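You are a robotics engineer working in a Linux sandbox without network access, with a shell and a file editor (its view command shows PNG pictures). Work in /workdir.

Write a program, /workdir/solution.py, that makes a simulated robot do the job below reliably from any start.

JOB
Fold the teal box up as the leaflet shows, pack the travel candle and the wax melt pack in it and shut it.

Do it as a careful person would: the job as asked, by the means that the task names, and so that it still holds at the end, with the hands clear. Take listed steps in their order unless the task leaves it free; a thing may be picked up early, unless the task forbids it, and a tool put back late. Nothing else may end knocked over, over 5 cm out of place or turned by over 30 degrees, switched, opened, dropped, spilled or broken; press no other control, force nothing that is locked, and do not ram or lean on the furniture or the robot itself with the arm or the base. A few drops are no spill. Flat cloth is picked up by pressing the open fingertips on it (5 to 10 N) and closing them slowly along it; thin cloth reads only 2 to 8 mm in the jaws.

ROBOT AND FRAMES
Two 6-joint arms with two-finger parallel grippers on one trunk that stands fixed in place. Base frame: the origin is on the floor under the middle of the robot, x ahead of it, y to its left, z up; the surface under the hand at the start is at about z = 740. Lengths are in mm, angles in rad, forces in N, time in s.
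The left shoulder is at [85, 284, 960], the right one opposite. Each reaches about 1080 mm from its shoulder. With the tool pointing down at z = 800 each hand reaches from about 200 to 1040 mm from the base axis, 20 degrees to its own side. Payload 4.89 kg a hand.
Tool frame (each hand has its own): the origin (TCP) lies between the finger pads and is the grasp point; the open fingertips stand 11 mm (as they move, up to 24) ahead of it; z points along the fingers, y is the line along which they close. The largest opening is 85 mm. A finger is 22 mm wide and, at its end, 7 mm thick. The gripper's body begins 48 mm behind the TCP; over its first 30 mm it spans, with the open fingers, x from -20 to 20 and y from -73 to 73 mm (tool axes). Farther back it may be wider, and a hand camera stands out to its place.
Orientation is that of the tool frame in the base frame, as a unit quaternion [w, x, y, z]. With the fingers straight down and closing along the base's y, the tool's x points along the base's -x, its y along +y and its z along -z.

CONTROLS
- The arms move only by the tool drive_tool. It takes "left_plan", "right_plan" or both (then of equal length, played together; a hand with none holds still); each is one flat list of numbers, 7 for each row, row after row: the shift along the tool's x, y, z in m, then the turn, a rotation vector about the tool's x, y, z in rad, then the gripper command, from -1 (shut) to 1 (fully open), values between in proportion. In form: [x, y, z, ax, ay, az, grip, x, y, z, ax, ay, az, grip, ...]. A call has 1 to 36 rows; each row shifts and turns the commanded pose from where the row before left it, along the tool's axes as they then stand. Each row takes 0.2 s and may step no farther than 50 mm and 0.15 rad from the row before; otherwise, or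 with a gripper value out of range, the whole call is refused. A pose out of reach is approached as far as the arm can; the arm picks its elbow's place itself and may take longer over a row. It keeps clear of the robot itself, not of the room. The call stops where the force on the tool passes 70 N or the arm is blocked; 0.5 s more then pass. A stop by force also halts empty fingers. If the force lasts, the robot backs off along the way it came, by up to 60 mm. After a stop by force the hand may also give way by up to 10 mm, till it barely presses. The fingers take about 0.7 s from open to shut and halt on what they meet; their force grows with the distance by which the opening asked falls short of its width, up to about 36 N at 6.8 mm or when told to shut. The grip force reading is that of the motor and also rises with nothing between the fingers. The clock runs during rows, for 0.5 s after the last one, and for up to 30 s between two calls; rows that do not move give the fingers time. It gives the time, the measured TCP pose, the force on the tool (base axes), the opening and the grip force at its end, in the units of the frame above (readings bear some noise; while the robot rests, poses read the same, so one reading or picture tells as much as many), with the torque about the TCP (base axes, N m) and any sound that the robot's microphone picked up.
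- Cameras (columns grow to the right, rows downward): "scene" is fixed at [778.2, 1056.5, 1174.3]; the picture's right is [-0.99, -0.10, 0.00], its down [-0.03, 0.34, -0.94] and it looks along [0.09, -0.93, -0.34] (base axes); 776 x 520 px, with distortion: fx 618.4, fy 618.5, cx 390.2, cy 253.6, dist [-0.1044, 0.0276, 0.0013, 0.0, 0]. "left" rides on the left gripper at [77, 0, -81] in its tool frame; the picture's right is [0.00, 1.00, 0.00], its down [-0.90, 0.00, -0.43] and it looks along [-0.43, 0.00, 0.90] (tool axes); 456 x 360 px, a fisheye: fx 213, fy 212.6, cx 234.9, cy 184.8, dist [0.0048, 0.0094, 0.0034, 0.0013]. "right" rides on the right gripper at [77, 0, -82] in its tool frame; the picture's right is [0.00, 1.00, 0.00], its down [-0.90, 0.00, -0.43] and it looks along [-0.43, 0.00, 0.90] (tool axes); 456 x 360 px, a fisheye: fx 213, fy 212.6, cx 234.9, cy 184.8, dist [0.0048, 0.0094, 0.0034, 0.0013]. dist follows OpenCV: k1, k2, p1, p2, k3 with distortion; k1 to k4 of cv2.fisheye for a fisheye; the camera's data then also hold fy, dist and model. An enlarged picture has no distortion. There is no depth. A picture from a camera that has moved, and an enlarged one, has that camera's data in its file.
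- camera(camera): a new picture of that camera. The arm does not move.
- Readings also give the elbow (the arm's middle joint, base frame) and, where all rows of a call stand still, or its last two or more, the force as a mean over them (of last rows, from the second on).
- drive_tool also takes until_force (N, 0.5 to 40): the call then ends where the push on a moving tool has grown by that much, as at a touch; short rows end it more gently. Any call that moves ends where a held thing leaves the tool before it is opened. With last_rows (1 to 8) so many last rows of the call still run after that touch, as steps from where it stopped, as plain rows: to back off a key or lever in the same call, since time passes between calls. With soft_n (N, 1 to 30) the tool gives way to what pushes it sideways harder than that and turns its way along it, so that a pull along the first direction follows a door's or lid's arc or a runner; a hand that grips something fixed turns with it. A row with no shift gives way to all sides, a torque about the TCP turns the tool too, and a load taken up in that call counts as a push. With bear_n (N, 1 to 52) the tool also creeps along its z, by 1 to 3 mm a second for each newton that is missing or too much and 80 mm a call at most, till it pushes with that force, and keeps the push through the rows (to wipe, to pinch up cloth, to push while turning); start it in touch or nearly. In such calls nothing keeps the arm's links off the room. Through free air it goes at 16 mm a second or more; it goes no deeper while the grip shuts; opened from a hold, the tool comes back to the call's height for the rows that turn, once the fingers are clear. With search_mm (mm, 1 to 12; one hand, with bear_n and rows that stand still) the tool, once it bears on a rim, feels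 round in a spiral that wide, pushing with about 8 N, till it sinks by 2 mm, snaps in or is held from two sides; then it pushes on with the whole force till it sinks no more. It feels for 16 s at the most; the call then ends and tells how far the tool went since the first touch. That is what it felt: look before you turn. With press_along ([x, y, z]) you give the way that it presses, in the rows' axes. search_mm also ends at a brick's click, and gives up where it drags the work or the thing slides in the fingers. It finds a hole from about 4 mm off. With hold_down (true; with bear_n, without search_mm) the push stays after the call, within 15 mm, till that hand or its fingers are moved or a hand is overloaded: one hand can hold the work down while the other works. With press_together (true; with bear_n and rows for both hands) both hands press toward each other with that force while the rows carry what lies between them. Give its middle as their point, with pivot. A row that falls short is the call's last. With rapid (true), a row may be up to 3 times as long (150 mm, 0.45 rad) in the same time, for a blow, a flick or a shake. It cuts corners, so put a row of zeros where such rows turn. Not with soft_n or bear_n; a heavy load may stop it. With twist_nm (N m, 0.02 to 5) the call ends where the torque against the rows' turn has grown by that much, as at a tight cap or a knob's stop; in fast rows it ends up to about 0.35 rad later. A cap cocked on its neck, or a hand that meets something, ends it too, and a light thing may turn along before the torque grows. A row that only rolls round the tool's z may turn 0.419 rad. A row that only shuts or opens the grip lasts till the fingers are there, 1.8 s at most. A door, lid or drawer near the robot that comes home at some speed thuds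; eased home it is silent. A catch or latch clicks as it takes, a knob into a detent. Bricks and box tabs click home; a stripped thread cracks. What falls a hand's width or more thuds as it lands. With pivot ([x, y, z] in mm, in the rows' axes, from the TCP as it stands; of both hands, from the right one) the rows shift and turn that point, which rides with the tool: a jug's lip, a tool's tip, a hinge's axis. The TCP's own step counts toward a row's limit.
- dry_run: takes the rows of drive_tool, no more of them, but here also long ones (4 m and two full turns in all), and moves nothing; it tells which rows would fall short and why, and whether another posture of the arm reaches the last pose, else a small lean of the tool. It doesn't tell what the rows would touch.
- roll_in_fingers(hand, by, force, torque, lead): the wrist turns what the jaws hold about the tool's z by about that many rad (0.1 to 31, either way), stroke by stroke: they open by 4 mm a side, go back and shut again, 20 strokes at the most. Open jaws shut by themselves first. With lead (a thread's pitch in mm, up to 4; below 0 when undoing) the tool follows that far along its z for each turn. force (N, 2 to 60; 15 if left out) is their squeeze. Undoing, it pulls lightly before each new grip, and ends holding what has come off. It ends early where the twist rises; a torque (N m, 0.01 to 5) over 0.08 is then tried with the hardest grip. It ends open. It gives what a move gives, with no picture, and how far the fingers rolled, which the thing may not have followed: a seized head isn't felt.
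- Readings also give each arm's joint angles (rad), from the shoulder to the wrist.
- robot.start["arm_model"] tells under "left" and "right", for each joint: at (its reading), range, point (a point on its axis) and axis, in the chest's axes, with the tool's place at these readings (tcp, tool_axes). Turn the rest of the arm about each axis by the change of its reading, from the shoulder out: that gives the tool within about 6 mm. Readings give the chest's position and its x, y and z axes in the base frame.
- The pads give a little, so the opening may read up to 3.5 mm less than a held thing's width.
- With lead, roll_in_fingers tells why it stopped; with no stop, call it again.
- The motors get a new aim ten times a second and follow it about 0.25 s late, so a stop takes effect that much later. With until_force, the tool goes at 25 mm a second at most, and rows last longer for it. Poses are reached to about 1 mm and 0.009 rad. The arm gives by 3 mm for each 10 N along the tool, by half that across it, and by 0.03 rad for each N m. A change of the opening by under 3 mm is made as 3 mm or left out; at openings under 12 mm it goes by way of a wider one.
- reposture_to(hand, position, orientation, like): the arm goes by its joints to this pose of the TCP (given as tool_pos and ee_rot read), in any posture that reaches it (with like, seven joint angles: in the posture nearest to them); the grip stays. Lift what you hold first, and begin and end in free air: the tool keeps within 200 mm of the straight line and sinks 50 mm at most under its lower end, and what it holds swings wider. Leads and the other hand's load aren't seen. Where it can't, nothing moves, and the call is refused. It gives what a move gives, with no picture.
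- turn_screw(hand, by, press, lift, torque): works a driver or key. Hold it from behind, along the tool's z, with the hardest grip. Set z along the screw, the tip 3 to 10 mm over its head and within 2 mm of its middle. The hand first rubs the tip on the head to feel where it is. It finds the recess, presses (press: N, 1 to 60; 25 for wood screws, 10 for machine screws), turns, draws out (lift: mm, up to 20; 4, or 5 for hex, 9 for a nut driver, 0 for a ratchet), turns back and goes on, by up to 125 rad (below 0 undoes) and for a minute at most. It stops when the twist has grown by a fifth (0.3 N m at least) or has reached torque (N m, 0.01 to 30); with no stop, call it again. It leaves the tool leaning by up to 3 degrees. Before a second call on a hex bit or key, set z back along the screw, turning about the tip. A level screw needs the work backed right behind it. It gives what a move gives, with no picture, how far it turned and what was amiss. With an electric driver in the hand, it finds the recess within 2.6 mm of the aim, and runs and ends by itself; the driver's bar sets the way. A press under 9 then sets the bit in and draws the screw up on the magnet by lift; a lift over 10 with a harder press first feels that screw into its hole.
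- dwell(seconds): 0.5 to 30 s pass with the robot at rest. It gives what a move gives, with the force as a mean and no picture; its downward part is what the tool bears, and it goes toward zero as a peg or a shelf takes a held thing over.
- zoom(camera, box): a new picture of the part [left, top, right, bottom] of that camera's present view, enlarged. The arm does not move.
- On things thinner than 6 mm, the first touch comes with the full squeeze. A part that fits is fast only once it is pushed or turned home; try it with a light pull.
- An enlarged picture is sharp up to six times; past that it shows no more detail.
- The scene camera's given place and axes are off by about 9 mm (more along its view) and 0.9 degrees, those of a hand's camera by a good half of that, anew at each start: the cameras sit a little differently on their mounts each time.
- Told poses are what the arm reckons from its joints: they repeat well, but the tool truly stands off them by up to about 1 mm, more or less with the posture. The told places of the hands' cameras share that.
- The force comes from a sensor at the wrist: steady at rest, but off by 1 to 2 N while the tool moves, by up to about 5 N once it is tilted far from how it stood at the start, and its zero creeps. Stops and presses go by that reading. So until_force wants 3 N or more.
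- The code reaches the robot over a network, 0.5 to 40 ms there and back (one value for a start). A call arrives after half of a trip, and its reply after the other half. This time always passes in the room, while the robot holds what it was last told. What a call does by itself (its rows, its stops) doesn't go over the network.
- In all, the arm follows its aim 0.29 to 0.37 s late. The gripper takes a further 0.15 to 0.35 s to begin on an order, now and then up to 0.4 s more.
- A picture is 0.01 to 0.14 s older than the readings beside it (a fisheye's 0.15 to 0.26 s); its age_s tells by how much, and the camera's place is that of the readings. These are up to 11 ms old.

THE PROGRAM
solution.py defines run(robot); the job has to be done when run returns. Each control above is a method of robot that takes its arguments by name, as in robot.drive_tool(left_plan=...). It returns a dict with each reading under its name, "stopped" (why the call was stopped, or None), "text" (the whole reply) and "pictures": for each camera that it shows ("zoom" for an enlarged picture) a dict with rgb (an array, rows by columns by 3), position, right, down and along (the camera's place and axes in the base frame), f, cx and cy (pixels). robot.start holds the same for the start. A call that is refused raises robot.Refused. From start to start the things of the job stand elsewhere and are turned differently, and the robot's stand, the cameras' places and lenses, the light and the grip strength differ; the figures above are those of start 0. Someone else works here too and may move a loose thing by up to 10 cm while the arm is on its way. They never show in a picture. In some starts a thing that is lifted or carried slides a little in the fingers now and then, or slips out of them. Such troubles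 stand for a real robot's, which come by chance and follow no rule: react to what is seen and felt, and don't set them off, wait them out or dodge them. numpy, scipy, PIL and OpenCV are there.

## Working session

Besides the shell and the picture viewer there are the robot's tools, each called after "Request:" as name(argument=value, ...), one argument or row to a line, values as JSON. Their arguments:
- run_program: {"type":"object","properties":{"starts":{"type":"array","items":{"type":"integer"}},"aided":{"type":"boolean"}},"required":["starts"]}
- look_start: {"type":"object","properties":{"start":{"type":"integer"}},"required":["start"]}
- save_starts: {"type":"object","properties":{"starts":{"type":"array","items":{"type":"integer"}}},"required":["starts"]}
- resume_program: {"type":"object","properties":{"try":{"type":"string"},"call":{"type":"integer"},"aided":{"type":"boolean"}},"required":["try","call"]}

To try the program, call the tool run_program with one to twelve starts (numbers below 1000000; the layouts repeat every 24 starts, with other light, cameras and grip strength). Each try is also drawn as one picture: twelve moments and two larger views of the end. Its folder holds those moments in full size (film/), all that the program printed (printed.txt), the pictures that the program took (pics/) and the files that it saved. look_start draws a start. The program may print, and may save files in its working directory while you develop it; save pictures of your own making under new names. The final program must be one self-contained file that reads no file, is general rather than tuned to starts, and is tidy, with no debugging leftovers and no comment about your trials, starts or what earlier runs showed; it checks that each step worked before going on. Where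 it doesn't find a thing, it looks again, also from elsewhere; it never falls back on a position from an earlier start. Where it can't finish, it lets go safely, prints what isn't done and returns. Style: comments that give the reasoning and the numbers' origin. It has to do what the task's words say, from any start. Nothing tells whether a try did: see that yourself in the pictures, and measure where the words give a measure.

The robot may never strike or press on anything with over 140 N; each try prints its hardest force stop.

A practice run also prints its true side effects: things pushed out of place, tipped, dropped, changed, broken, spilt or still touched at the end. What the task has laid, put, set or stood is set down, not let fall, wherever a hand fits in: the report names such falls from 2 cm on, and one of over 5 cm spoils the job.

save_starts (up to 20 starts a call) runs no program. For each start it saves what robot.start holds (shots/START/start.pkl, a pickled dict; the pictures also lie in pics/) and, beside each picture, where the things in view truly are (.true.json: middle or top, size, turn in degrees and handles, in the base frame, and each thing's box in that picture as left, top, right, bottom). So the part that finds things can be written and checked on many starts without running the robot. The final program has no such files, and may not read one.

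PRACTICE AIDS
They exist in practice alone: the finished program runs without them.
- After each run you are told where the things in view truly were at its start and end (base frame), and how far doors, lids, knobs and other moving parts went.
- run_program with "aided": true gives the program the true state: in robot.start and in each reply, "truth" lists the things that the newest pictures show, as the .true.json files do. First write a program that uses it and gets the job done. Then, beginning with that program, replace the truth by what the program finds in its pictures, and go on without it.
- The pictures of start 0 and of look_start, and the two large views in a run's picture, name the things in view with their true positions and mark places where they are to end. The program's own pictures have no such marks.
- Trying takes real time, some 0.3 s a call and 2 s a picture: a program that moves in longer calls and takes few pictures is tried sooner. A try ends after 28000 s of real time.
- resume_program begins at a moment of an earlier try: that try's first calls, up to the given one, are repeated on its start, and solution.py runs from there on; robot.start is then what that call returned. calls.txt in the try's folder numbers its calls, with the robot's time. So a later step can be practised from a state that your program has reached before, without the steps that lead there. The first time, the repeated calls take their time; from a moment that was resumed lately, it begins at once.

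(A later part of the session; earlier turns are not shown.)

Request:
run_program(
  starts=[4],
)

```text
start 4: the program ran to its end; ended at 37 s after 37 calls; force stops 0; side effects: none; picture: runs/006_start4/film.png
truly, at the start (base frame, mm): teal box middle [694.0, 57.0, 741.0], turned -86.0 degrees; travel candle middle [719.0, 297.0, 754.0], turned 152.0 degrees; teal box inside top [695.0, 57.0, 743.0], turned -86.0 degrees; wax melt pack middle [886.0, -186.0, 751.0], turned -28.0 degrees; teal box right side middle [701.0, -45.0, 741.0], turned to 0.0 degrees (shut 90.0, open 0.0); teal box right front ear middle [614.0, -50.0, 741.0], turned to -0.0 degrees (shut 90.0, open 0.0); teal box left front ear middle [600.0, 153.0, 741.0], turned to -0.0 degrees (shut 90.0, open 0.0); teal box right back ear middle [784.0, -39.0, 741.0], turned to 0.0 degrees (shut 90.0, open 0.0); teal box left side middle [687.0, 159.0, 741.0], turned to 0.0 degrees (shut 90.0, open 0.0); teal box left back ear middle [770.0, 165.0, 741.0], turned to 0.0 degrees (shut 90.0, open 0.0); teal box right lid wing middle [866.0, -23.0, 741.0], turned to 0.0 degrees (shut 90.0, open 0.0); teal box front wall middle [609.0, 51.0, 741.0], turned to -0.0 degrees (shut 90.0, open 0.0); teal box wall top middle [585.0, 50.0, 741.0], turned to -0.0 degrees (shut 90.0, open 0.0); teal box inner wall middle [562.0, 48.0, 741.0], turned to 0.0 degrees (shut 90.0, open 0.0); teal box back wall middle [778.0, 63.0, 741.0], turned to -0.0 degrees (shut 90.0, open 0.0); teal box left lid wing middle [854.0, 161.0, 741.0], turned to 0.0 degrees (shut 90.0, open 0.0)
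truly, at the end (base frame, mm): teal box middle [694.0, 57.0, 741.0], turned -86.0 degrees; travel candle middle [719.0, 297.0, 754.0], turned 152.0 degrees; teal box inside top [695.0, 57.0, 743.0], turned -86.0 degrees; wax melt pack middle [886.0, -186.0, 751.0], turned -28.0 degrees; teal box right front ear middle [614.0, -50.0, 741.0], turned to -0.0 degrees (shut 90.0, open 0.0); teal box right side middle [701.0, -45.0, 741.0], turned to 0.0 degrees (shut 90.0, open 0.0); teal box right back ear middle [784.0, -39.0, 741.0], turned to 0.0 degrees (shut 90.0, open 0.0); teal box front wall middle [609.0, 51.0, 741.0], turned to -0.0 degrees (shut 90.0, open 0.0); teal box wall top middle [585.0, 50.0, 741.0], turned to -0.0 degrees (shut 90.0, open 0.0); teal box inner wall middle [562.0, 48.0, 741.0], turned to 0.0 degrees (shut 90.0, open 0.0); teal box right lid wing middle [866.0, -23.0, 741.0], turned to 0.0 degrees (shut 90.0, open 0.0); teal box back wall middle [778.0, 63.0, 741.0], turned to -0.0 degrees (shut 90.0, open 0.0); teal box left front ear middle [600.0, 153.0, 741.0], turned to -0.0 degrees (shut 90.0, open 0.0); teal box left side middle [687.0, 159.0, 741.0], turned to 0.0 degrees (shut 90.0, open 0.0); teal box lid middle [857.0, 68.0, 741.0], turned to -0.0 degrees (shut 90.0, open 0.0); teal box left back ear middle [770.0, 165.0, 741.0], turned to 0.0 degrees (shut 90.0, open 0.0)
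truly, parts that move: teal box right side turns from 90 (shut) to 0 (open) degrees: 0 at the start, 0 to 0 on the way, 0 at the end; teal box right front ear turns from 90 (shut) to 0 (open) degrees: -0 at the start, -0 to -0 on the way, -0 at the end; teal box left front ear turns from 90 (shut) to 0 (open) degrees: -0 at the start, -0 to -0 on the way, -0 at the end; teal box right back ear turns from 90 (shut) to 0 (open) degrees: 0 at the start, 0 to 0 on the way, 0 at the end; teal box left side turns from 90 (shut) to 0 (open) degrees: 0 at the start, 0 to 0 on the way, 0 at the end; teal box left back ear turns from 90 (shut) to 0 (open) degrees: 0 at the start, 0 to 0 on the way, 0 at the end; teal box right lid wing turns from 90 (shut) to 0 (open) degrees: 0 at the start, 0 to 0 on the way, 0 at the end; teal box front wall turns from 90 (shut) to 0 (open) degrees: -0 at the start, -0 to -0 on the way, -0 at the end
0.0 None ["right joints allow a turn about the tool's z of"]
bear 26.3 [654.7, -190.7, 764.2] [0.0, 0.101, 0.995, 0.0] [-2.6, -1.7, 7.4] [0.15, 0.0, -0.01] 0.0 None ['left_mean force', 'right_mean force', 'right_still pressing with', "right joints allow a turn about the tool's z of"]
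time: 26.3
left_tool_pos: [591.7, 296.2, 1028.1]
left_ee_rot: [0.001, 0.0, 1.0, 0.0]
left_ft_force: [-0.6, -0.2, 0.2]
left_mean force: [-0.42, -0.37, 0.19]
left_ft_torque: [0.03, -0.09, 0.0]
left_grip_width: 85.1
left_finger_force: 0.2
left_joint angles: [-0.019, 0.126, 0.0, 1.733, 1.861, 1.571, -0.019]
left_elbow: [114.0, 414.0, 1382.0]
right_tool_pos: [654.7, -190.7, 764.2]
right_ee_rot: [0.0, 0.101, 0.995, 0.0]
right_ft_force: [-2.6, -1.7, 7.4]
right_mean force: [-2.33, -1.39, 6.55]
right_still pressing with: 8
right_ft_torque: [0.15, 0.0, -0.01]
right_grip_width: 0.0
right_finger_force: 33.5
right_joint angles: [0.155, 0.658, 0.0, 1.747, 2.405, 1.571, 0.358]
right_elbow: [316.0, -372.9, 1296.2]
right joints allow a turn about the tool's z of: [2.618, -3.316]
chest position: [-0.3, -0.1, 960.0]
chest axes: [[1.0, 0.0, 0.0002], [0.0, 1.0, 0.0], [-0.0002, 0.0, 1.0]]
other 27.1 [654.7, -190.7, 764.2] [0.0, 0.101, 0.995, 0.0] [-2.1, -1.5, 7.3] [0.11, 0.08, 0.0] 0.0 None ['right_still pressing with', "left joints allow a turn about the tool's z of"]
-10mm 27.9 [654.7, -190.8, 771.1] [0.0, 0.101, 0.995, 0.001] [-0.4, 0.3, -0.5] [-0.06, -0.04, -0.02] 0.0 None ["right joints allow a turn about the tool's z of"]
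-1 29.7 [654.8, -190.9, 775.4] [0.0, 0.101, 0.995, 0.001] [0.1, -1.1, -0.6] [0.14, 0.04, -0.01] 0.0 None ['left_mean force', 'right_mean force', "right joints allow a turn about the tool's z of"]
-0.5 31.5 [654.6, -190.8, 780.3] [0.0, 0.101, 0.995, 0.001] [-1.4, -0.3, -0.7] [0.03, -0.18, 0.0] 20.7 None ['left_mean force', 'right_mean force', "right joints allow a turn about the tool's z of"]
0 33.3 [654.4, -190.8, 785.5] [0.0, 0.101, 0.995, 0.001] [-1.1, -0.5, -0.6] [0.06, -0.13, -0.01] 42.8 None ['left_mean force', 'right_mean force', "right joints allow a turn about the tool's z of"]
0.5 35.2 [654.3, -190.6, 790.6] [0.0, 0.101, 0.995, 0.001] [-0.1, -1.2, -0.5] [0.15, 0.0, -0.01] 64.0 None ['left_mean force', 'right_mean force', "right joints allow a turn about the tool's z of"]
1 37.0 [654.4, -190.6, 795.9] [0.0, 0.101, 0.995, 0.001] [-0.7, -0.2, -1.1] [0.01, -0.09, -0.03] 84.7 None ['left_mean force', 'right_mean force', "right joints allow a turn about the tool's z of"]
```

```bash
cd /workdir; grep -v -E "^(left_|chest|right_joint|right_elbow)" $(ls -d runs/* | tail -1)/printed.txt
```

```text
start 0.0 [692.8, -230.8, 993.7] [0.0, 0.0, 1.0, 0.0] [0.0, 0.0, 0.0] [0.0, 0.0, 0.0] 85.1 None []
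zero 1.4 [692.9, -230.7, 993.7] [0.0, 0.0, 1.0, 0.0] [0.3, -0.5, -0.6] [0.06, 0.05, 0.0] 85.1 None ['left_mean force', 'right_mean force', "right joints allow a turn about the tool's z of"]
down80 2.4 [692.7, -230.3, 913.4] [0.0, 0.0, 1.0, 0.0] [-0.8, 0.0, 0.6] [-0.01, -0.09, 0.0] 85.1 None ["right joints allow a turn about the tool's z of"]
dwell 4.0 [692.9, -230.4, 913.5] [0.0, 0.0, 1.0, 0.0] [-0.8, -0.1, 0.6] [0.0, -0.09, 0.0] 85.1 None ['left_mean force', 'right_mean force']
zero 4.7 [692.9, -230.4, 913.5] [0.0, 0.0, 1.0, 0.0] [-1.0, -0.3, 0.6] [0.02, -0.12, 0.0] 85.1 None ['left_mean force', 'right_mean force', "right joints allow a turn about the tool's z of"]
zero 5.5 [692.9, -230.4, 913.5] [0.0, 0.0, 1.0, 0.0] [-0.7, -0.2, 0.5] [0.01, -0.08, 0.0] 85.1 None ['left_mean force', 'right_mean force', "right joints allow a turn about the tool's z of"]
x-40 6.5 [653.1, -230.6, 913.2] [0.001, 0.0, 1.0, 0.0] [-0.5, -0.9, -0.4] [0.12, -0.06, -0.02] 85.1 None ["right joints allow a turn about the tool's z of"]
turn 8.1 [654.6, -189.9, 913.6] [0.002, 0.101, 0.995, 0.001] [-0.9, -0.8, -1.1] [0.08, -0.15, -0.02] 0.0 None ["right joints allow a turn about the tool's z of"]
zero 8.9 [654.6, -189.9, 913.6] [0.002, 0.101, 0.995, 0.001] [-0.8, -0.7, -0.8] [0.07, -0.12, -0.02] 0.0 None ['left_mean force', 'right_mean force', "right joints allow a turn about the tool's z of"]
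down120 10.1 [654.9, -190.9, 793.8] [0.0, 0.101, 0.995, 0.0] [-0.6, -0.9, 0.1] [0.12, -0.07, 0.0] 0.0 None ["right joints allow a turn about the tool's z of"]
touch 12.2 [654.9, -190.9, 764.1] [0.0, 0.101, 0.995, 0.0] [-1.0, -0.4, 0.7] [0.09, -0.13, -0.02] 0.0 stopped in row 8 (right hand): the force on the tool changed by as much as was asked; the commanded pose now lies on the row's line, as far along as the tool got ["right joints allow a turn about the tool's z of", 'stopped in row 8 (right hand)']
time: 12.2
right_tool_pos: [654.9, -190.9, 764.1]
right_ee_rot: [0.0, 0.101, 0.995, 0.0]
right_ft_force: [-1.0, -0.4, 0.7]
right_ft_torque: [0.09, -0.13, -0.02]
right_grip_width: 0.0
right_finger_force: 33.3
right joints allow a turn about the tool's z of: [2.618, -3.316]
stopped in row 8 (right hand): the force on the tool changed by as much as was asked; the commanded pose now lies on the row's line, as far along as the tool got
zero 13.4 [654.8, -190.9, 764.1] [0.0, 0.101, 0.995, 0.001] [-1.3, -0.3, 0.1] [0.03, -0.17, -0.02] 0.0 None ['left_mean force', 'right_mean force', "right joints allow a turn about the tool's z of"]
zero 14.6 [654.8, -190.9, 764.1] [0.0, 0.101, 0.995, 0.001] [-1.0, -0.7, -0.1] [0.11, -0.12, -0.02] 0.0 None ['left_mean force', 'right_mean force', "right joints allow a turn about the tool's z of"]
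1mm 15.4 [654.8, -190.8, 764.1] [0.0, 0.101, 0.995, 0.0] [-1.8, -0.5, 2.3] [0.04, -0.14, -0.03] 0.0 None ["right joints allow a turn about the tool's z of"]
1mm 16.2 [654.8, -190.8, 764.1] [0.0, 0.101, 0.995, 0.0] [-1.9, -1.2, 4.9] [0.11, -0.07, -0.02] 0.0 None ["right joints allow a turn about the tool's z of"]
1mm 17.0 [654.8, -190.8, 764.1] [0.0, 0.101, 0.995, 0.0] [-2.5, -0.9, 6.9] [0.03, -0.03, -0.01] 0.0 None ["right joints allow a turn about the tool's z of"]
other 17.8 [654.8, -190.8, 764.1] [0.0, 0.101, 0.995, 0.0] [-2.8, -1.0, 6.7] [0.06, -0.06, -0.02] 0.0 None ["left joints allow a turn about the tool's z of"]
-1mm 18.6 [654.8, -190.8, 764.1] [0.0, 0.101, 0.995, 0.0] [-1.9, -1.2, 5.1] [0.11, -0.06, -0.01] 0.0 None ["right joints allow a turn about the tool's z of"]
-1mm 19.4 [654.8, -190.8, 764.1] [0.0, 0.101, 0.995, 0.0] [-1.2, -0.4, 2.5] [0.04, -0.1, -0.03] 0.0 None ["right joints allow a turn about the tool's z of"]
-1mm 20.2 [654.8, -190.8, 764.1] [0.0, 0.101, 0.995, 0.0] [-0.4, -0.9, 0.3] [0.13, -0.06, -0.02] 0.0 None ["right joints allow a turn about the tool's z of"]
-1mm 21.0 [654.7, -190.8, 765.1] [0.0, 0.101, 0.995, 0.001] [-0.5, -0.5, -0.7] [0.08, -0.05, -0.03] 0.0 None ["right joints allow a turn about the tool's z of"]
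-1mm 21.8 [655.0, -190.8, 766.2] [0.0, 0.101, 0.995, 0.001] [-0.4, -0.8, -0.5] [0.11, -0.04, -0.03] 0.0 None ["right joints allow a turn about the tool's z of"]
-1mm 22.6 [654.8, -190.7, 767.2] [0.0, 0.101, 0.995, 0.001] [0.6, -1.2, -0.3] [0.17, 0.11, -0.03] 0.0 None ["right joints allow a turn about the tool's z of"]
-1mm 23.4 [654.9, -190.9, 768.3] [0.0, 0.101, 0.995, 0.001] [0.2, -0.1, -0.6] [0.01, 0.05, -0.03] 0.0 None ["right joints allow a turn about the tool's z of"]
-1mm 24.1 [655.0, -190.8, 769.3] [0.0, 0.101, 0.995, 0.001] [-0.1, 0.2, -1.3] [-0.04, 0.0, -0.01] 0.0 None ["right joints allow a turn about the tool's z of"]
bear 26.3 [654.7, -190.7, 764.2] [0.0, 0.101, 0.995, 0.0] [-2.6, -1.7, 7.4] [0.15, 0.0, -0.01] 0.0 None ['left_mean force', 'right_mean force', 'right_still pressing with', "right joints allow a turn about the tool's z of"]
time: 26.3
right_tool_pos: [654.7, -190.7, 764.2]
right_ee_rot: [0.0, 0.101, 0.995, 0.0]
right_ft_force: [-2.6, -1.7, 7.4]
right_mean force: [-2.33, -1.39, 6.55]
right_still pressing with: 8
right_ft_torque: [0.15, 0.0, -0.01]
right_grip_width: 0.0
right_finger_force: 33.5
right joints allow a turn about the tool's z of: [2.618, -3.316]
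other 27.1 [654.7, -190.7, 764.2] [0.0, 0.101, 0.995, 0.0] [-2.1, -1.5, 7.3] [0.11, 0.08, 0.0] 0.0 None ['right_still pressing with', "left joints allow a turn about the tool's z of"]
-10mm 27.9 [654.7, -190.8, 771.1] [0.0, 0.101, 0.995, 0.001] [-0.4, 0.3, -0.5] [-0.06, -0.04, -0.02] 0.0 None ["right joints allow a turn about the tool's z of"]
-1 29.7 [654.8, -190.9, 775.4] [0.0, 0.101, 0.995, 0.001] [0.1, -1.1, -0.6] [0.14, 0.04, -0.01] 0.0 None ['left_mean force', 'right_mean force', "right joints allow a turn about the tool's z of"]
-0.5 31.5 [654.6, -190.8, 780.3] [0.0, 0.101, 0.995, 0.001] [-1.4, -0.3, -0.7] [0.03, -0.18, 0.0] 20.7 None ['left_mean force', 'right_mean force', "right joints allow a turn about the tool's z of"]
0 33.3 [654.4, -190.8, 785.5] [0.0, 0.101, 0.995, 0.001] [-1.1, -0.5, -0.6] [0.06, -0.13, -0.01] 42.8 None ['left_mean force', 'right_mean force', "right joints allow a turn about the tool's z of"]
0.5 35.2 [654.3, -190.6, 790.6] [0.0, 0.101, 0.995, 0.001] [-0.1, -1.2, -0.5] [0.15, 0.0, -0.01] 64.0 None ['left_mean force', 'right_mean force', "right joints allow a turn about the tool's z of"]
1 37.0 [654.4, -190.6, 795.9] [0.0, 0.101, 0.995, 0.001] [-0.7, -0.2, -1.1] [0.01, -0.09, -0.03] 84.7 None ['left_mean force', 'right_mean force', "right joints allow a turn about the tool's z of"]
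```

```bash
cd /workdir; python3 -c "
import cv2,numpy as np,glob
f=sorted(glob.glob('runs/006_start4/pics/*zoom.png'))
ims=[cv2.imread(x)[:,130:650] for x in f]
o=np.hstack([ims[0],ims[2],ims[4]])
cv2.imwrite('pics/a.png',(255*(o/255.)**0.6).astype(np.uint8))
"; ls runs/006_start4/film; python3 -c "
import cv2;print(cv2.imread('/workdir/runs/006_start4/film.png').shape, cv2.imread('/workdir/runs/006_start4/film/00_0s.png').shape)"
```

```text
00_0s.png
01_6s.png
02_6s.png
03_12s.png
04_18s.png
05_18s.png
06_23s.png
07_23s.png
08_30s.png
09_35s.png
10_35s.png
11_37s.png
(1000, 1280, 3) (400, 640, 3)
```

View /workdir/pics/a.png

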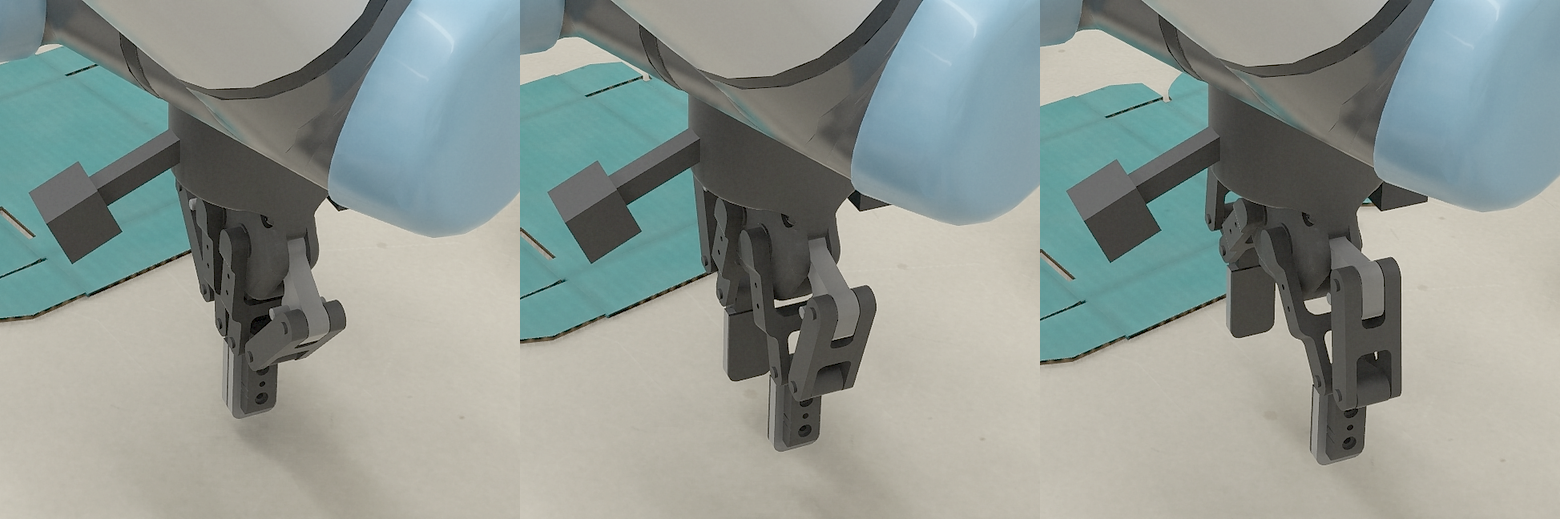

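View /workdir/runs/006_start4/film.png

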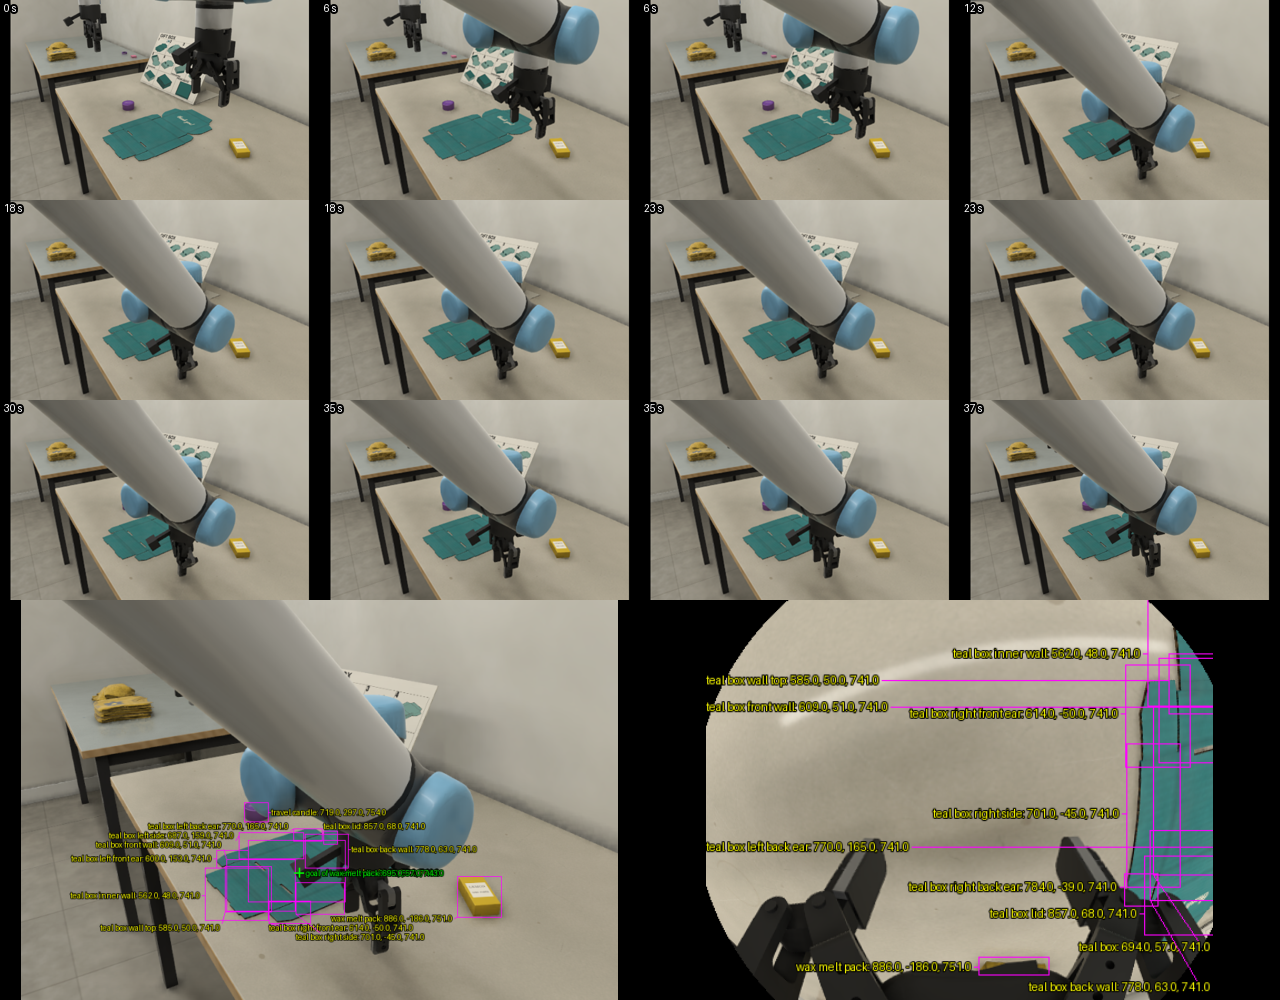

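```bash
cd /workdir
cat > dev/lib.py <<'EOF'
import numpy as np, cv2, json, pickle, os
from scipy.spatial.transform import Rotation as Rot
rad=np.radians
def V(*a): return np.array(a,float)
def unit(v): v=np.asarray(v,float); return v/np.linalg.norm(v)
def q2R(q): return Rot.from_quat([q[1],q[2],q[3],q[0]]).as_matrix()
def R2q(R):
    q=Rot.from_matrix(R).as_quat(); return [float(q[3]),float(q[0]),float(q[1]),float(q[2])]
def rv2R(v): return Rot.from_rotvec(v).as_matrix()
def R2rv(R): return Rot.from_matrix(R).as_rotvec()
def Rx(d): return rv2R([rad(d),0,0])
def Ry(d): return rv2R([0,rad(d),0])
def Rz(d): return rv2R([0,0,rad(d)])
def hdir(d): return V(np.cos(rad(d)),np.sin(rad(d)),0)
def aim(cam,lean=0,to=0):
    """tool down with the camera toward azimuth cam, then wrist leaning by lean deg toward azimuth to"""
    R=Rz(cam)@np.diag([1.,-1,-1])
    return rv2R(rad(lean)*hdir(to+90))@R
def reach(w): return 11+np.sqrt(57.5**2-(w/2-5.7)**2)-44.1
class Frame:
    def __init__(s,x,y,yaw,z=740.): s.o=V(x,y,z); s.yaw=yaw; s.R=Rz(yaw)
    def pt(s,p): return s.o+s.R@np.asarray(p,float)
    def inv(s,p): return s.R.T@(np.asarray(p,float)-s.o)
    def tip(s,p,R,w=0.):
        Rw=s.R@R; return (s.pt(p)-Rw[:,2]*reach(w),Rw,w)
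class Rig:
    def __init__(s,robot):
        s.robot=robot; s.last=robot.start; s.cmd={}; s.n=0
        for h in('left','right'):
            w=s.last[h+'_grip_width']
            s.cmd[h]=s.pose(h)+(0. if w<5 else min(85.,w),)
    def pose(s,h): return (V(*s.last[h+'_tool_pos']),q2R(s.last[h+'_ee_rot']))
    def force(s,h): return V(*s.last.get(h+'_mean force',s.last[h+'_ft_force']))
    def sync(s,h): s.cmd[h]=s.pose(h)+(s.cmd[h][2],)
    def tip(s,h):
        p,R=s.pose(h); return p+R[:,2]*reach(s.last[h+'_grip_width'])
    def move(s,left=None,right=None,step=30.,turn=0.13,hold=0,**kw):
        paths={h:([p] if isinstance(p,tuple) else list(p)) for h,p in(('left',left),('right',right)) if p is not None}
        m=max(len(p) for p in paths.values())
        seq={h:[] for h in paths}; cur={h:s.cmd[h] for h in paths}
        for i in range(m):
            goal={h:p[min(i,len(p)-1)] for h,p in paths.items()}
            rv={h:R2rv(cur[h][1].T@goal[h][1]) for h in paths}
            n=max(1,*[int(np.ceil(max(np.linalg.norm(goal[h][0]-cur[h][0])/step,np.linalg.norm(rv[h])/turn)-1e-6)) for h in paths])
            for h in paths:
                for k in range(1,n+1):
                    seq[h].append((cur[h][0]+(goal[h][0]-cur[h][0])*k/n,cur[h][1]@rv2R(rv[h]*k/n),goal[h][2]))
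            cur=goal
        for h in seq: seq[h]+=[seq[h][-1]]*hold
        N=len(next(iter(seq.values())))
        for a in range(0,N,36):
            args={}
            for h in seq:
                rows=[];p,R,_=s.cmd[h]
                for p1,R1,w in seq[h][a:a+36]:
                    rows+=list(R.T@(p1-p)/1000)+list(R2rv(R.T@R1))+[float(np.clip(w/42.5-1,-1,1))]; p,R=p1,R1
                args[h+'_plan']=[float(x) for x in rows]; s.cmd[h]=(p,R,w)
            s.last=s.robot.drive_tool(**args,**kw); s.n+=1
            short=[k+': '+str(v) for k,v in s.last.items() if 'reach' in k or 'short' in str(k)]
            if short: print('SHORT',short)
            if s.last['stopped'] or short:
                if s.last['stopped'] and 'as was asked' not in s.last['stopped']: print('STOP',s.last['stopped'][:200])
                for h in seq: s.sync(h)
                return False
        return True
    def shift(s,h,d,w=None,**kw):
        p,R,w0=s.cmd[h]; return s.move(**{h:(p+np.asarray(d,float),R,w0 if w is None else w)},**kw)
    def wait(s,t): s.last=s.robot.dwell(seconds=t)
SH={'left side':'LS','right side':'RS','left front ear':'LF','right front ear':'RF','left back ear':'LB','right back ear':'RB','front wall':'FW','wall top':'WT','inner wall':'IW','back wall':'BW','lid':'LID','left lid wing':'LW','right lid wing':'RW','lid flap':'FL'}
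def truth(r):
    T={t['name']:t for t in r.get('truth',[])}
    return T
def boxframe(r):
    b=truth(r)['teal box']; return Frame(b['centre'][0],b['centre'][1],b['yaw'])
def rep(g,tag,B=None):
    T=truth(g.last); b=T.get('teal box',{})
    a=' '.join(f"{v}={T['teal box '+k]['now']:.0f}" for k,v in SH.items() if 'teal box '+k in T and abs(T['teal box '+k]['now'])>0.5)
    f=lambda v:'('+','.join(f'{x:.1f}' for x in v)+')'
    ex=''
    for h in('left','right'):
        ex+=f" {h[0].upper()}"+(f(B.inv(g.tip(h))) if B else '')+'F'+f(B.R.T@g.force(h) if B else g.force(h))
    print(f"{tag} t={g.last['time']:.0f} box={b.get('centre')},{b.get('yaw')},{b.get('tilt')} {a} |{ex}")
def snap(g,P,half=130,cam='scene'):
    c=g.robot.start['pictures']['scene'] if 'scene' in g.robot.start['pictures'] else None
    if c is None: return g.robot.camera(camera='scene')
    P=np.asarray(P)-c['position']; z=P@c['along']
    u=c['cx']+c['f']*(P@c['right'])/z;v=c['cy']+c['f']*(P@c['down'])/z; a=half*c['f']/z
    return g.robot.zoom(camera='scene',box=[int(max(0,u-1.5*a)),int(max(0,v-a)),int(min(775,u+1.5*a)),int(min(519,v+a))])
EOF
cat > dev/mk.sh <<'EOF'
#!/bin/bash
cd /workdir; cat dev/lib.py "$@" > solution.py; python3 -m py_compile solution.py
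EOF
cat > dev/last.sh <<'EOF'
#!/bin/bash
# print last run's output and build a sheet of its pictures
cd /workdir; d=$(ls -dt runs/* | head -1); echo $d; cat $d/printed.txt | tail -${2:-80}
python3 - "$d" "${1:-3}" <<'PY'
import sys,glob,cv2,numpy as np
d=sys.argv[1];nc=int(sys.argv[2])
f=[x for x in sorted(glob.glob(d+'/pics/*.png')) if not x.split('/')[-1].startswith('000')][-12:]
if f:
    W=1500//nc;H=W*2//3;ims=[]
    for x in f:
        im=cv2.imread(x);s=min(W/im.shape[1],H/im.shape[0]);im=cv2.resize(im,None,fx=s,fy=s,interpolation=cv2.INTER_AREA)
        o=np.zeros((H,W,3),np.uint8);o[:im.shape[0],:im.shape[1]]=im[:H,:W];o=(255*(o/255.)**0.75).astype(np.uint8);cv2.putText(o,x.split('/')[-1][:-4],(4,14),0,0.5,(0,0,255));ims.append(o)
    while len(ims)%nc: ims.append(np.zeros((H,W,3),np.uint8))
    cv2.imwrite('pics/sheet.png',np.vstack([np.hstack(ims[i:i+nc]) for i in range(0,len(ims),nc)]))
PY
EOF
chmod +x dev/*.sh
cat > dev/e1.py <<'EOF'
def run(robot):
    g=Rig(robot); B=boxframe(robot.start)
    # box +x is the robot's right here; camera azimuths in box frame
    RL=aim(-90,25,180); RR=aim(-90,0,0)
    g.move(left=B.tip([-20,0,120],RL),right=B.tip([140,0,120],RR))
    g.move(left=B.tip([-20,0,15],RL),right=B.tip([140,0,12],RR)); g.sync('left');g.sync('right'); rep(g,'above',B)
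    g.shift('left',[0,0,-20],until_force=4,step=4); rep(g,'Ltouch',B)
    g.shift('left',[0,0,-3]); rep(g,'Lpress',B)
    g.shift('right',[0,0,-20],until_force=4,step=4); rep(g,'Rtouch',B)
    z0=B.inv(g.tip('right'))[2]
    g.move(right=B.tip([135,0,z0+0.4],RR))
    g.move(right=B.tip([120,0,z0+0.4],RR),until_force=3,step=2); rep(g,'edge',B)
    x0=B.inv(g.tip('right'))[0]
    g.move(right=B.tip([x0-0.7,0,z0+0.4],RR)); rep(g,'preload',B)
    for a in (5,10,20,30):
        g.move(right=B.tip([x0-0.7-41.5*(1-np.cos(rad(a))),0,z0+0.4+41.5*np.sin(rad(a))],RR),step=3); rep(g,f'arc{a}',B)
    snap(g,B.pt([60,0,30]))
    for x,back in ((105,1),(91,1),(80,1),(70,1),(60,1)):
        g.move(right=B.tip([x,0,22],RR),step=6); rep(g,f'push{x}',B)
        if x==70: snap(g,B.pt([60,0,30]))
        g.move(right=B.tip([122,0,22],RR),step=15); rep(g,' back',B)
    for t in(1,5,20):
        g.wait(t); rep(g,'wait',B)
    snap(g,B.pt([60,0,30]))
EOF
dev/mk.sh dev/e1.py
```

```text
(no output)
```

Request:
run_program(
  starts=[4],
  aided=true,
)

```text
start 4: the program ran to its end; ended at 60 s after 28 calls; force stops 0; side effects: gift post is still touched; picture: runs/007_start4/film.png
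truly, at the start (base frame, mm): teal box middle [694.0, 57.0, 741.0], turned -86.0 degrees; travel candle middle [719.0, 297.0, 754.0], turned 152.0 degrees; teal box inside top [695.0, 57.0, 743.0], turned -86.0 degrees; wax melt pack middle [886.0, -186.0, 751.0], turned -28.0 degrees; teal box right side middle [701.0, -45.0, 741.0], turned to 0.0 degrees (shut 90.0, open 0.0); teal box right front ear middle [614.0, -50.0, 741.0], turned to -0.0 degrees (shut 90.0, open 0.0); teal box left front ear middle [600.0, 153.0, 741.0], turned to -0.0 degrees (shut 90.0, open 0.0); teal box right back ear middle [784.0, -39.0, 741.0], turned to 0.0 degrees (shut 90.0, open 0.0); teal box left side middle [687.0, 159.0, 741.0], turned to 0.0 degrees (shut 90.0, open 0.0); teal box left back ear middle [770.0, 165.0, 741.0], turned to 0.0 degrees (shut 90.0, open 0.0); teal box right lid wing middle [866.0, -23.0, 741.0], turned to 0.0 degrees (shut 90.0, open 0.0); teal box front wall middle [609.0, 51.0, 741.0], turned to -0.0 degrees (shut 90.0, open 0.0); teal box wall top middle [585.0, 50.0, 741.0], turned to -0.0 degrees (shut 90.0, open 0.0); teal box inner wall middle [562.0, 48.0, 741.0], turned to 0.0 degrees (shut 90.0, open 0.0); teal box back wall middle [778.0, 63.0, 741.0], turned to -0.0 degrees (shut 90.0, open 0.0); teal box left lid wing middle [854.0, 161.0, 741.0], turned to 0.0 degrees (shut 90.0, open 0.0)
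truly, at the end (base frame, mm): teal box middle [694.0, 62.0, 742.0], turned -86.0 degrees; travel candle middle [719.0, 297.0, 754.0], turned 152.0 degrees; teal box inside top [695.0, 62.0, 743.0], turned -86.0 degrees; wax melt pack middle [886.0, -186.0, 751.0], turned -28.0 degrees; teal box right side middle [700.0, -40.0, 742.0], turned to 0.0 degrees (shut 90.0, open 0.0); teal box left side middle [687.0, 164.0, 742.0], turned to 0.0 degrees (shut 90.0, open 0.0); teal box front wall middle [609.0, 57.0, 742.0], turned to 0.0 degrees (shut 90.0, open 0.0); teal box back wall middle [778.0, 68.0, 741.0], turned to -0.0 degrees (shut 90.0, open 0.0); teal box right back ear middle [784.0, -34.0, 742.0], turned to 0.0 degrees (shut 90.0, open 0.0); teal box right front ear middle [614.0, -45.0, 742.0], turned to 0.0 degrees (shut 90.0, open 0.0); teal box wall top middle [585.0, 55.0, 742.0], turned to -0.0 degrees (shut 90.0, open 0.0); teal box left back ear middle [771.0, 169.0, 742.0], turned to 0.0 degrees (shut 90.0, open 0.0); teal box left front ear middle [601.0, 159.0, 742.0], turned to 0.0 degrees (shut 90.0, open 0.0); teal box inner wall middle [562.0, 54.0, 742.0], turned to -0.0 degrees (shut 90.0, open 0.0); teal box lid middle [857.0, 73.0, 741.0], turned to 0.0 degrees (shut 90.0, open 0.0); teal box right lid wing middle [866.0, -19.0, 742.0], turned to 0.0 degrees (shut 90.0, open 0.0)
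truly, parts that move: teal box right side turns from 90 (shut) to 0 (open) degrees: 0 at the start, 0 to 0 on the way, 0 at the end; teal box right front ear turns from 90 (shut) to 0 (open) degrees: -0 at the start, -0 to -0 on the way, 0 at the end; teal box left front ear turns from 90 (shut) to 0 (open) degrees: -0 at the start, -0 to -0 on the way, 0 at the end; teal box right back ear turns from 90 (shut) to 0 (open) degrees: 0 at the start, 0 to 0 on the way, 0 at the end; teal box left side turns from 90 (shut) to 0 (open) degrees: 0 at the start, 0 to 0 on the way, 0 at the end; teal box left back ear turns from 90 (shut) to 0 (open) degrees: 0 at the start, 0 to 0 on the way, 0 at the end; teal box right lid wing turns from 90 (shut) to 0 (open) degrees: 0 at the start, 0 to 0 on the way, 0 at the end; teal box front wall turns from 90 (shut) to 0 (open) degrees: -0 at the start, -0 to -0 on the way, 0 at the end
57.0, 741.0],-86.0,0  | L(-19.9,0.4,4.9)F(-1.2,-0.8,1.0) R(139.8,-0.0,11.6)F(1.2,-1.7,0.2)
Lpress t=6 box=[694.0, 57.0, 741.0],-86.0,0  | L(-19.9,0.4,4.4)F(-1.6,-2.2,5.4) R(139.8,-0.1,11.7)F(1.4,-1.4,0.3)
Rtouch t=8 box=[694.0, 57.0, 741.0],-86.0,0  | L(-19.9,0.4,4.9)F(-0.9,-0.6,1.2) R(140.0,-0.5,0.1)F(0.2,-0.9,0.2)
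edge t=11 box=[694.0, 62.0, 741.0],-86.0,0  | L(-20.5,0.4,5.1)F(-1.3,-1.2,-0.2) R(124.0,0.3,0.3)F(0.4,-0.2,-0.2)
preload t=12 box=[694.0, 62.0, 742.0],-86.0,0  | L(-20.5,0.5,5.2)F(-1.3,-1.2,-0.3) R(123.9,0.5,0.4)F(1.0,-0.3,-0.5)
arc5 t=12 box=[694.0, 62.0, 742.0],-86.0,0  | L(-20.4,0.5,5.2)F(-1.3,-1.2,-0.4) R(124.2,0.1,3.6)F(0.6,-1.0,0.1)
arc10 t=14 box=[694.0, 62.0, 742.0],-86.0,0  | L(-20.5,0.5,5.2)F(-1.0,-1.1,-0.4) R(123.4,0.3,7.6)F(0.6,-0.8,-1.2)
arc20 t=15 box=[694.0, 62.0, 742.0],-86.0,0  | L(-20.5,0.5,5.2)F(-1.2,-1.0,-0.5) R(121.8,0.3,14.5)F(0.4,-0.5,-0.7)
arc30 t=16 box=[694.0, 62.0, 742.0],-86.0,0  | L(-20.4,0.5,5.2)F(-1.1,-1.0,-0.3) R(118.6,-0.3,20.9)F(0.1,-0.6,-0.8)
push105 t=17 box=[694.0, 62.0, 742.0],-86.0,0  | L(-20.4,0.5,5.2)F(-1.2,-1.5,-0.4) R(105.3,0.2,22.2)F(1.2,-0.9,-0.2)
 back t=18 box=[694.0, 62.0, 742.0],-86.0,0  | L(-20.5,0.5,5.2)F(-1.2,-1.1,-0.5) R(122.6,-0.1,22.4)F(0.3,-1.4,-0.1)
push91 t=20 box=[694.0, 62.0, 742.0],-86.0,0  | L(-20.5,0.5,5.2)F(-1.1,-1.1,-0.3) R(91.7,0.2,21.5)F(0.4,-0.4,-0.9)
 back t=21 box=[694.0, 62.0, 742.0],-86.0,0  | L(-20.4,0.5,5.2)F(-1.2,-1.2,-0.6) R(122.4,0.1,21.9)F(0.7,-1.4,-1.1)
push80 t=23 box=[694.0, 62.0, 742.0],-86.0,0  | L(-20.4,0.5,5.2)F(-1.4,-1.1,-0.8) R(80.7,0.7,22.0)F(1.2,-0.5,-0.2)
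 back t=24 box=[694.0, 62.0, 742.0],-86.0,0  | L(-20.4,0.5,5.2)F(-1.1,-1.2,-0.4) R(122.5,-0.2,22.0)F(0.3,-0.9,-0.1)
push70 t=27 box=[694.0, 62.0, 742.0],-86.0,0  | L(-20.4,0.5,5.2)F(-1.3,-1.0,-0.5) R(70.6,0.5,21.8)F(1.1,-0.5,-0.8)
 back t=28 box=[694.0, 62.0, 742.0],-86.0,0  | L(-20.4,0.5,5.2)F(-1.2,-1.3,-0.4) R(122.3,0.0,21.8)F(0.6,-0.4,0.1)
push60 t=31 box=[694.0, 62.0, 742.0],-86.0,0  | L(-20.5,0.5,5.2)F(-1.2,-1.1,-0.7) R(60.4,0.3,21.9)F(0.9,-0.7,-0.6)
 back t=32 box=[694.0, 62.0, 742.0],-86.0,0  | L(-20.4,0.5,5.2)F(-1.1,-1.1,-0.3) R(122.4,0.0,22.1)F(-0.2,-1.0,-0.5)
wait t=34 box=[694.0, 62.0, 742.0],-86.0,0  | L(-20.5,0.5,5.2)F(-1.2,-1.2,-0.4) R(122.4,0.0,22.0)F(0.6,-0.7,-0.4)
wait t=40 box=[694.0, 62.0, 742.0],-86.0,0  | L(-20.5,0.5,5.2)F(-1.2,-1.2,-0.4) R(122.4,0.0,22.0)F(0.6,-0.7,-0.5)
wait t=60 box=[694.0, 62.0, 742.0],-86.0,0  | L(-20.5,0.5,5.1)F(-1.2,-1.3,-0.4) R(122.4,0.0,22.0)F(0.6,-0.8,-0.4)
```

```bash
cd /workdir
python3 - <<'EOF'
s=open('dev/lib.py').read()
s=s.replace("    def wait(s,t)","""    def press(s,h,n,rows=5):
        p,R,w=s.cmd[h]
        s.last=s.robot.drive_tool(**{h+'_plan':[0,0,0,0,0,0,w/42.5-1]*rows},bear_n=n,hold_down=True,press_along=[float(x) for x in R.T@V(0,0,-1)])
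        s.sync(h)
    def wait(s,t)""")
open('dev/lib.py','w').write(s)
s=open('dev/e1.py').read()
s=s.replace("g.shift('left',[0,0,-3])","g.press('left',12)")
open('dev/e1.py','w').write(s)
EOF
dev/mk.sh dev/e1.py
```

```text
(no output)
```

Request:
run_program(
  starts=[4],
  aided=true,
)

```text
start 4: the program ran to its end; ended at 61 s after 28 calls; force stops 0; side effects: gift post is still touched; picture: runs/008_start4/film.png
truly, at the start (base frame, mm): teal box middle [694.0, 57.0, 741.0], turned -86.0 degrees; travel candle middle [719.0, 297.0, 754.0], turned 152.0 degrees; teal box inside top [695.0, 57.0, 743.0], turned -86.0 degrees; wax melt pack middle [886.0, -186.0, 751.0], turned -28.0 degrees; teal box right side middle [701.0, -45.0, 741.0], turned to 0.0 degrees (shut 90.0, open 0.0); teal box right front ear middle [614.0, -50.0, 741.0], turned to -0.0 degrees (shut 90.0, open 0.0); teal box left front ear middle [600.0, 153.0, 741.0], turned to -0.0 degrees (shut 90.0, open 0.0); teal box right back ear middle [784.0, -39.0, 741.0], turned to 0.0 degrees (shut 90.0, open 0.0); teal box left side middle [687.0, 159.0, 741.0], turned to 0.0 degrees (shut 90.0, open 0.0); teal box left back ear middle [770.0, 165.0, 741.0], turned to 0.0 degrees (shut 90.0, open 0.0); teal box right lid wing middle [866.0, -23.0, 741.0], turned to 0.0 degrees (shut 90.0, open 0.0); teal box front wall middle [609.0, 51.0, 741.0], turned to -0.0 degrees (shut 90.0, open 0.0); teal box wall top middle [585.0, 50.0, 741.0], turned to -0.0 degrees (shut 90.0, open 0.0); teal box inner wall middle [562.0, 48.0, 741.0], turned to 0.0 degrees (shut 90.0, open 0.0); teal box back wall middle [778.0, 63.0, 741.0], turned to -0.0 degrees (shut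 90.0, open 0.0); teal box left lid wing middle [854.0, 161.0, 741.0], turned to 0.0 degrees (shut 90.0, open 0.0)
truly, at the end (base frame, mm): teal box middle [694.0, 57.0, 741.0], turned -86.0 degrees; travel candle middle [719.0, 297.0, 754.0], turned 152.0 degrees; teal box inside top [696.0, 57.0, 743.0], turned -86.0 degrees; wax melt pack middle [886.0, -186.0, 751.0], turned -28.0 degrees; teal box right side middle [701.0, -45.0, 742.0], turned to 0.6 degrees (shut 90.0, open 0.0); teal box left side middle [687.0, 159.0, 741.0], turned to 0.0 degrees (shut 90.0, open 0.0); teal box back wall middle [779.0, 62.0, 741.0], turned to 0.0 degrees (shut 90.0, open 0.0); teal box front wall middle [609.0, 51.0, 741.0], turned to -0.0 degrees (shut 90.0, open 0.0); teal box right back ear middle [785.0, -39.0, 742.0], turned to 0.0 degrees (shut 90.0, open 0.0); teal box right front ear middle [615.0, -51.0, 742.0], turned to -0.0 degrees (shut 90.0, open 0.0); teal box left back ear middle [771.0, 164.0, 741.0], turned to 0.0 degrees (shut 90.0, open 0.0); teal box left front ear middle [601.0, 153.0, 742.0], turned to -0.0 degrees (shut 90.0, open 0.0); teal box wall top middle [586.0, 50.0, 742.0], turned to -0.0 degrees (shut 90.0, open 0.0); teal box inner wall middle [562.0, 48.0, 742.0], turned to -0.0 degrees (shut 90.0, open 0.0); teal box lid middle [858.0, 68.0, 741.0], turned to -0.0 degrees (shut 90.0, open 0.0); teal box right lid wing middle [867.0, -24.0, 742.0], turned to -0.0 degrees (shut 90.0, open 0.0)
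truly, parts that move: teal box right side turns from 90 (shut) to 0 (open) degrees: 0 at the start, 0 to 4.2 on the way, 0.6 at the end; teal box right front ear turns from 90 (shut) to 0 (open) degrees: -0 at the start, -0 to -0 on the way, -0 at the end; teal box left front ear turns from 90 (shut) to 0 (open) degrees: -0 at the start, -0 to -0 on the way, -0 at the end; teal box right back ear turns from 90 (shut) to 0 (open) degrees: 0 at the start, 0 to 0 on the way, 0 at the end; teal box left side turns from 90 (shut) to 0 (open) degrees: 0 at the start, 0 to 0 on the way, 0 at the end; teal box left back ear turns from 90 (shut) to 0 (open) degrees: 0 at the start, 0 to 0 on the way, 0 at the end; teal box right lid wing turns from 90 (shut) to 0 (open) degrees: 0 at the start, 0 to 0 on the way, -0 at the end; teal box front wall turns from 90 (shut) to 0 (open) degrees: -0 at the start, -0 to -0 on the way, -0 at the end
.3)F(0.5,-1.4,0.1)
Lpress t=7 box=[694.0, 57.0, 741.0],-86.0,0  | L(-20.4,0.1,4.0)F(-2.7,-3.4,10.3) R(139.3,0.1,11.5)F(1.1,-0.9,0.3)
Rtouch t=9 box=[694.0, 57.0, 741.0],-86.0,0  | L(-20.4,0.2,4.0)F(-3.7,-3.0,12.6) R(139.5,-0.5,-0.1)F(0.5,0.2,0.6)
edge t=11 box=[694.0, 57.0, 741.0],-86.0,0  | L(-20.4,0.2,4.0)F(-3.8,-3.2,12.5) R(128.1,0.3,0.2)F(1.9,0.5,-0.5)
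preload t=12 box=[694.0, 57.0, 741.0],-86.0,0  | L(-20.4,0.2,4.0)F(-3.7,-2.9,12.3) R(128.0,0.4,0.3)F(3.6,-1.5,-0.7)
arc5 t=13 box=[694.0, 57.0, 741.0],-86.0,0 RS=4 | L(-20.4,0.2,4.0)F(-4.1,-3.2,12.5) R(127.9,0.3,3.5)F(4.3,-0.3,-1.1)
arc10 t=14 box=[694.0, 57.0, 741.0],-86.0,0 RS=1 | L(-20.4,0.2,4.0)F(-3.3,-2.6,12.1) R(126.8,-0.1,7.6)F(1.2,-0.7,-0.9)
arc20 t=15 box=[694.0, 57.0, 741.0],-86.0,0 RS=1 | L(-20.3,0.2,4.0)F(-3.4,-2.8,12.0) R(124.2,0.2,14.6)F(0.6,-0.2,-0.4)
arc30 t=16 box=[694.0, 57.0, 741.0],-86.0,0 RS=1 | L(-20.3,0.2,4.0)F(-3.5,-2.9,12.6) R(121.8,0.0,20.9)F(0.6,-0.9,-0.8)
push105 t=18 box=[694.0, 57.0, 741.0],-86.0,0 RS=1 | L(-20.3,0.3,4.0)F(-3.1,-3.2,12.3) R(104.7,-0.0,21.5)F(0.2,-1.0,-0.2)
 back t=19 box=[694.0, 57.0, 741.0],-86.0,0 RS=1 | L(-20.3,0.3,4.0)F(-3.8,-3.0,12.5) R(121.5,0.4,22.3)F(1.1,-0.5,-0.4)
push91 t=20 box=[694.0, 57.0, 741.0],-86.0,0 RS=1 | L(-20.3,0.3,4.0)F(-3.2,-2.7,12.5) R(90.3,0.1,22.2)F(1.2,0.0,-0.7)
 back t=22 box=[694.0, 57.0, 741.0],-86.0,0 RS=1 | L(-20.3,0.3,4.0)F(-4.4,-2.8,12.7) R(121.5,0.0,22.5)F(0.4,-0.7,-0.6)
push80 t=24 box=[694.0, 57.0, 741.0],-86.0,0 RS=1 | L(-20.2,0.2,4.0)F(-2.9,-2.7,11.9) R(79.3,0.4,21.8)F(0.8,-1.3,-0.2)
 back t=25 box=[694.0, 57.0, 741.0],-86.0,0 RS=1 | L(-20.2,0.2,4.0)F(-3.9,-2.4,12.3) R(121.6,-0.1,22.3)F(0.6,-0.9,-0.2)
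push70 t=27 box=[694.0, 57.0, 741.0],-86.0,0 RS=1 | L(-20.2,0.2,4.0)F(-3.1,-2.6,12.3) R(69.1,0.3,21.7)F(0.8,-0.5,-0.5)
 back t=29 box=[694.0, 57.0, 741.0],-86.0,0 RS=1 | L(-20.2,0.3,4.0)F(-3.4,-2.2,11.9) R(121.4,0.1,21.8)F(0.2,-1.1,0.2)
push60 t=32 box=[694.0, 57.0, 741.0],-86.0,0 RS=1 | L(-20.1,0.3,4.0)F(-3.1,-2.5,12.1) R(59.6,-0.3,21.8)F(1.4,-1.3,-0.4)
 back t=33 box=[694.0, 57.0, 741.0],-86.0,0 RS=1 | L(-20.1,0.3,4.0)F(-3.3,-1.9,11.3) R(122.0,-0.2,21.7)F(1.2,-0.3,-0.2)
wait t=35 box=[694.0, 57.0, 741.0],-86.0,0 RS=1 | L(-20.1,0.3,4.0)F(-3.2,-2.5,12.2) R(121.9,-0.2,21.9)F(1.1,-0.3,-0.4)
wait t=40 box=[694.0, 57.0, 741.0],-86.0,0 RS=1 | L(-20.1,0.4,4.0)F(-3.1,-2.5,12.2) R(121.8,-0.2,21.9)F(1.1,-0.3,-0.4)
wait t=61 box=[694.0, 57.0, 741.0],-86.0,0 RS=1 | L(-19.9,0.6,4.0)F(-2.7,-2.3,12.1) R(121.9,-0.2,21.9)F(1.2,-0.4,-0.3)
```

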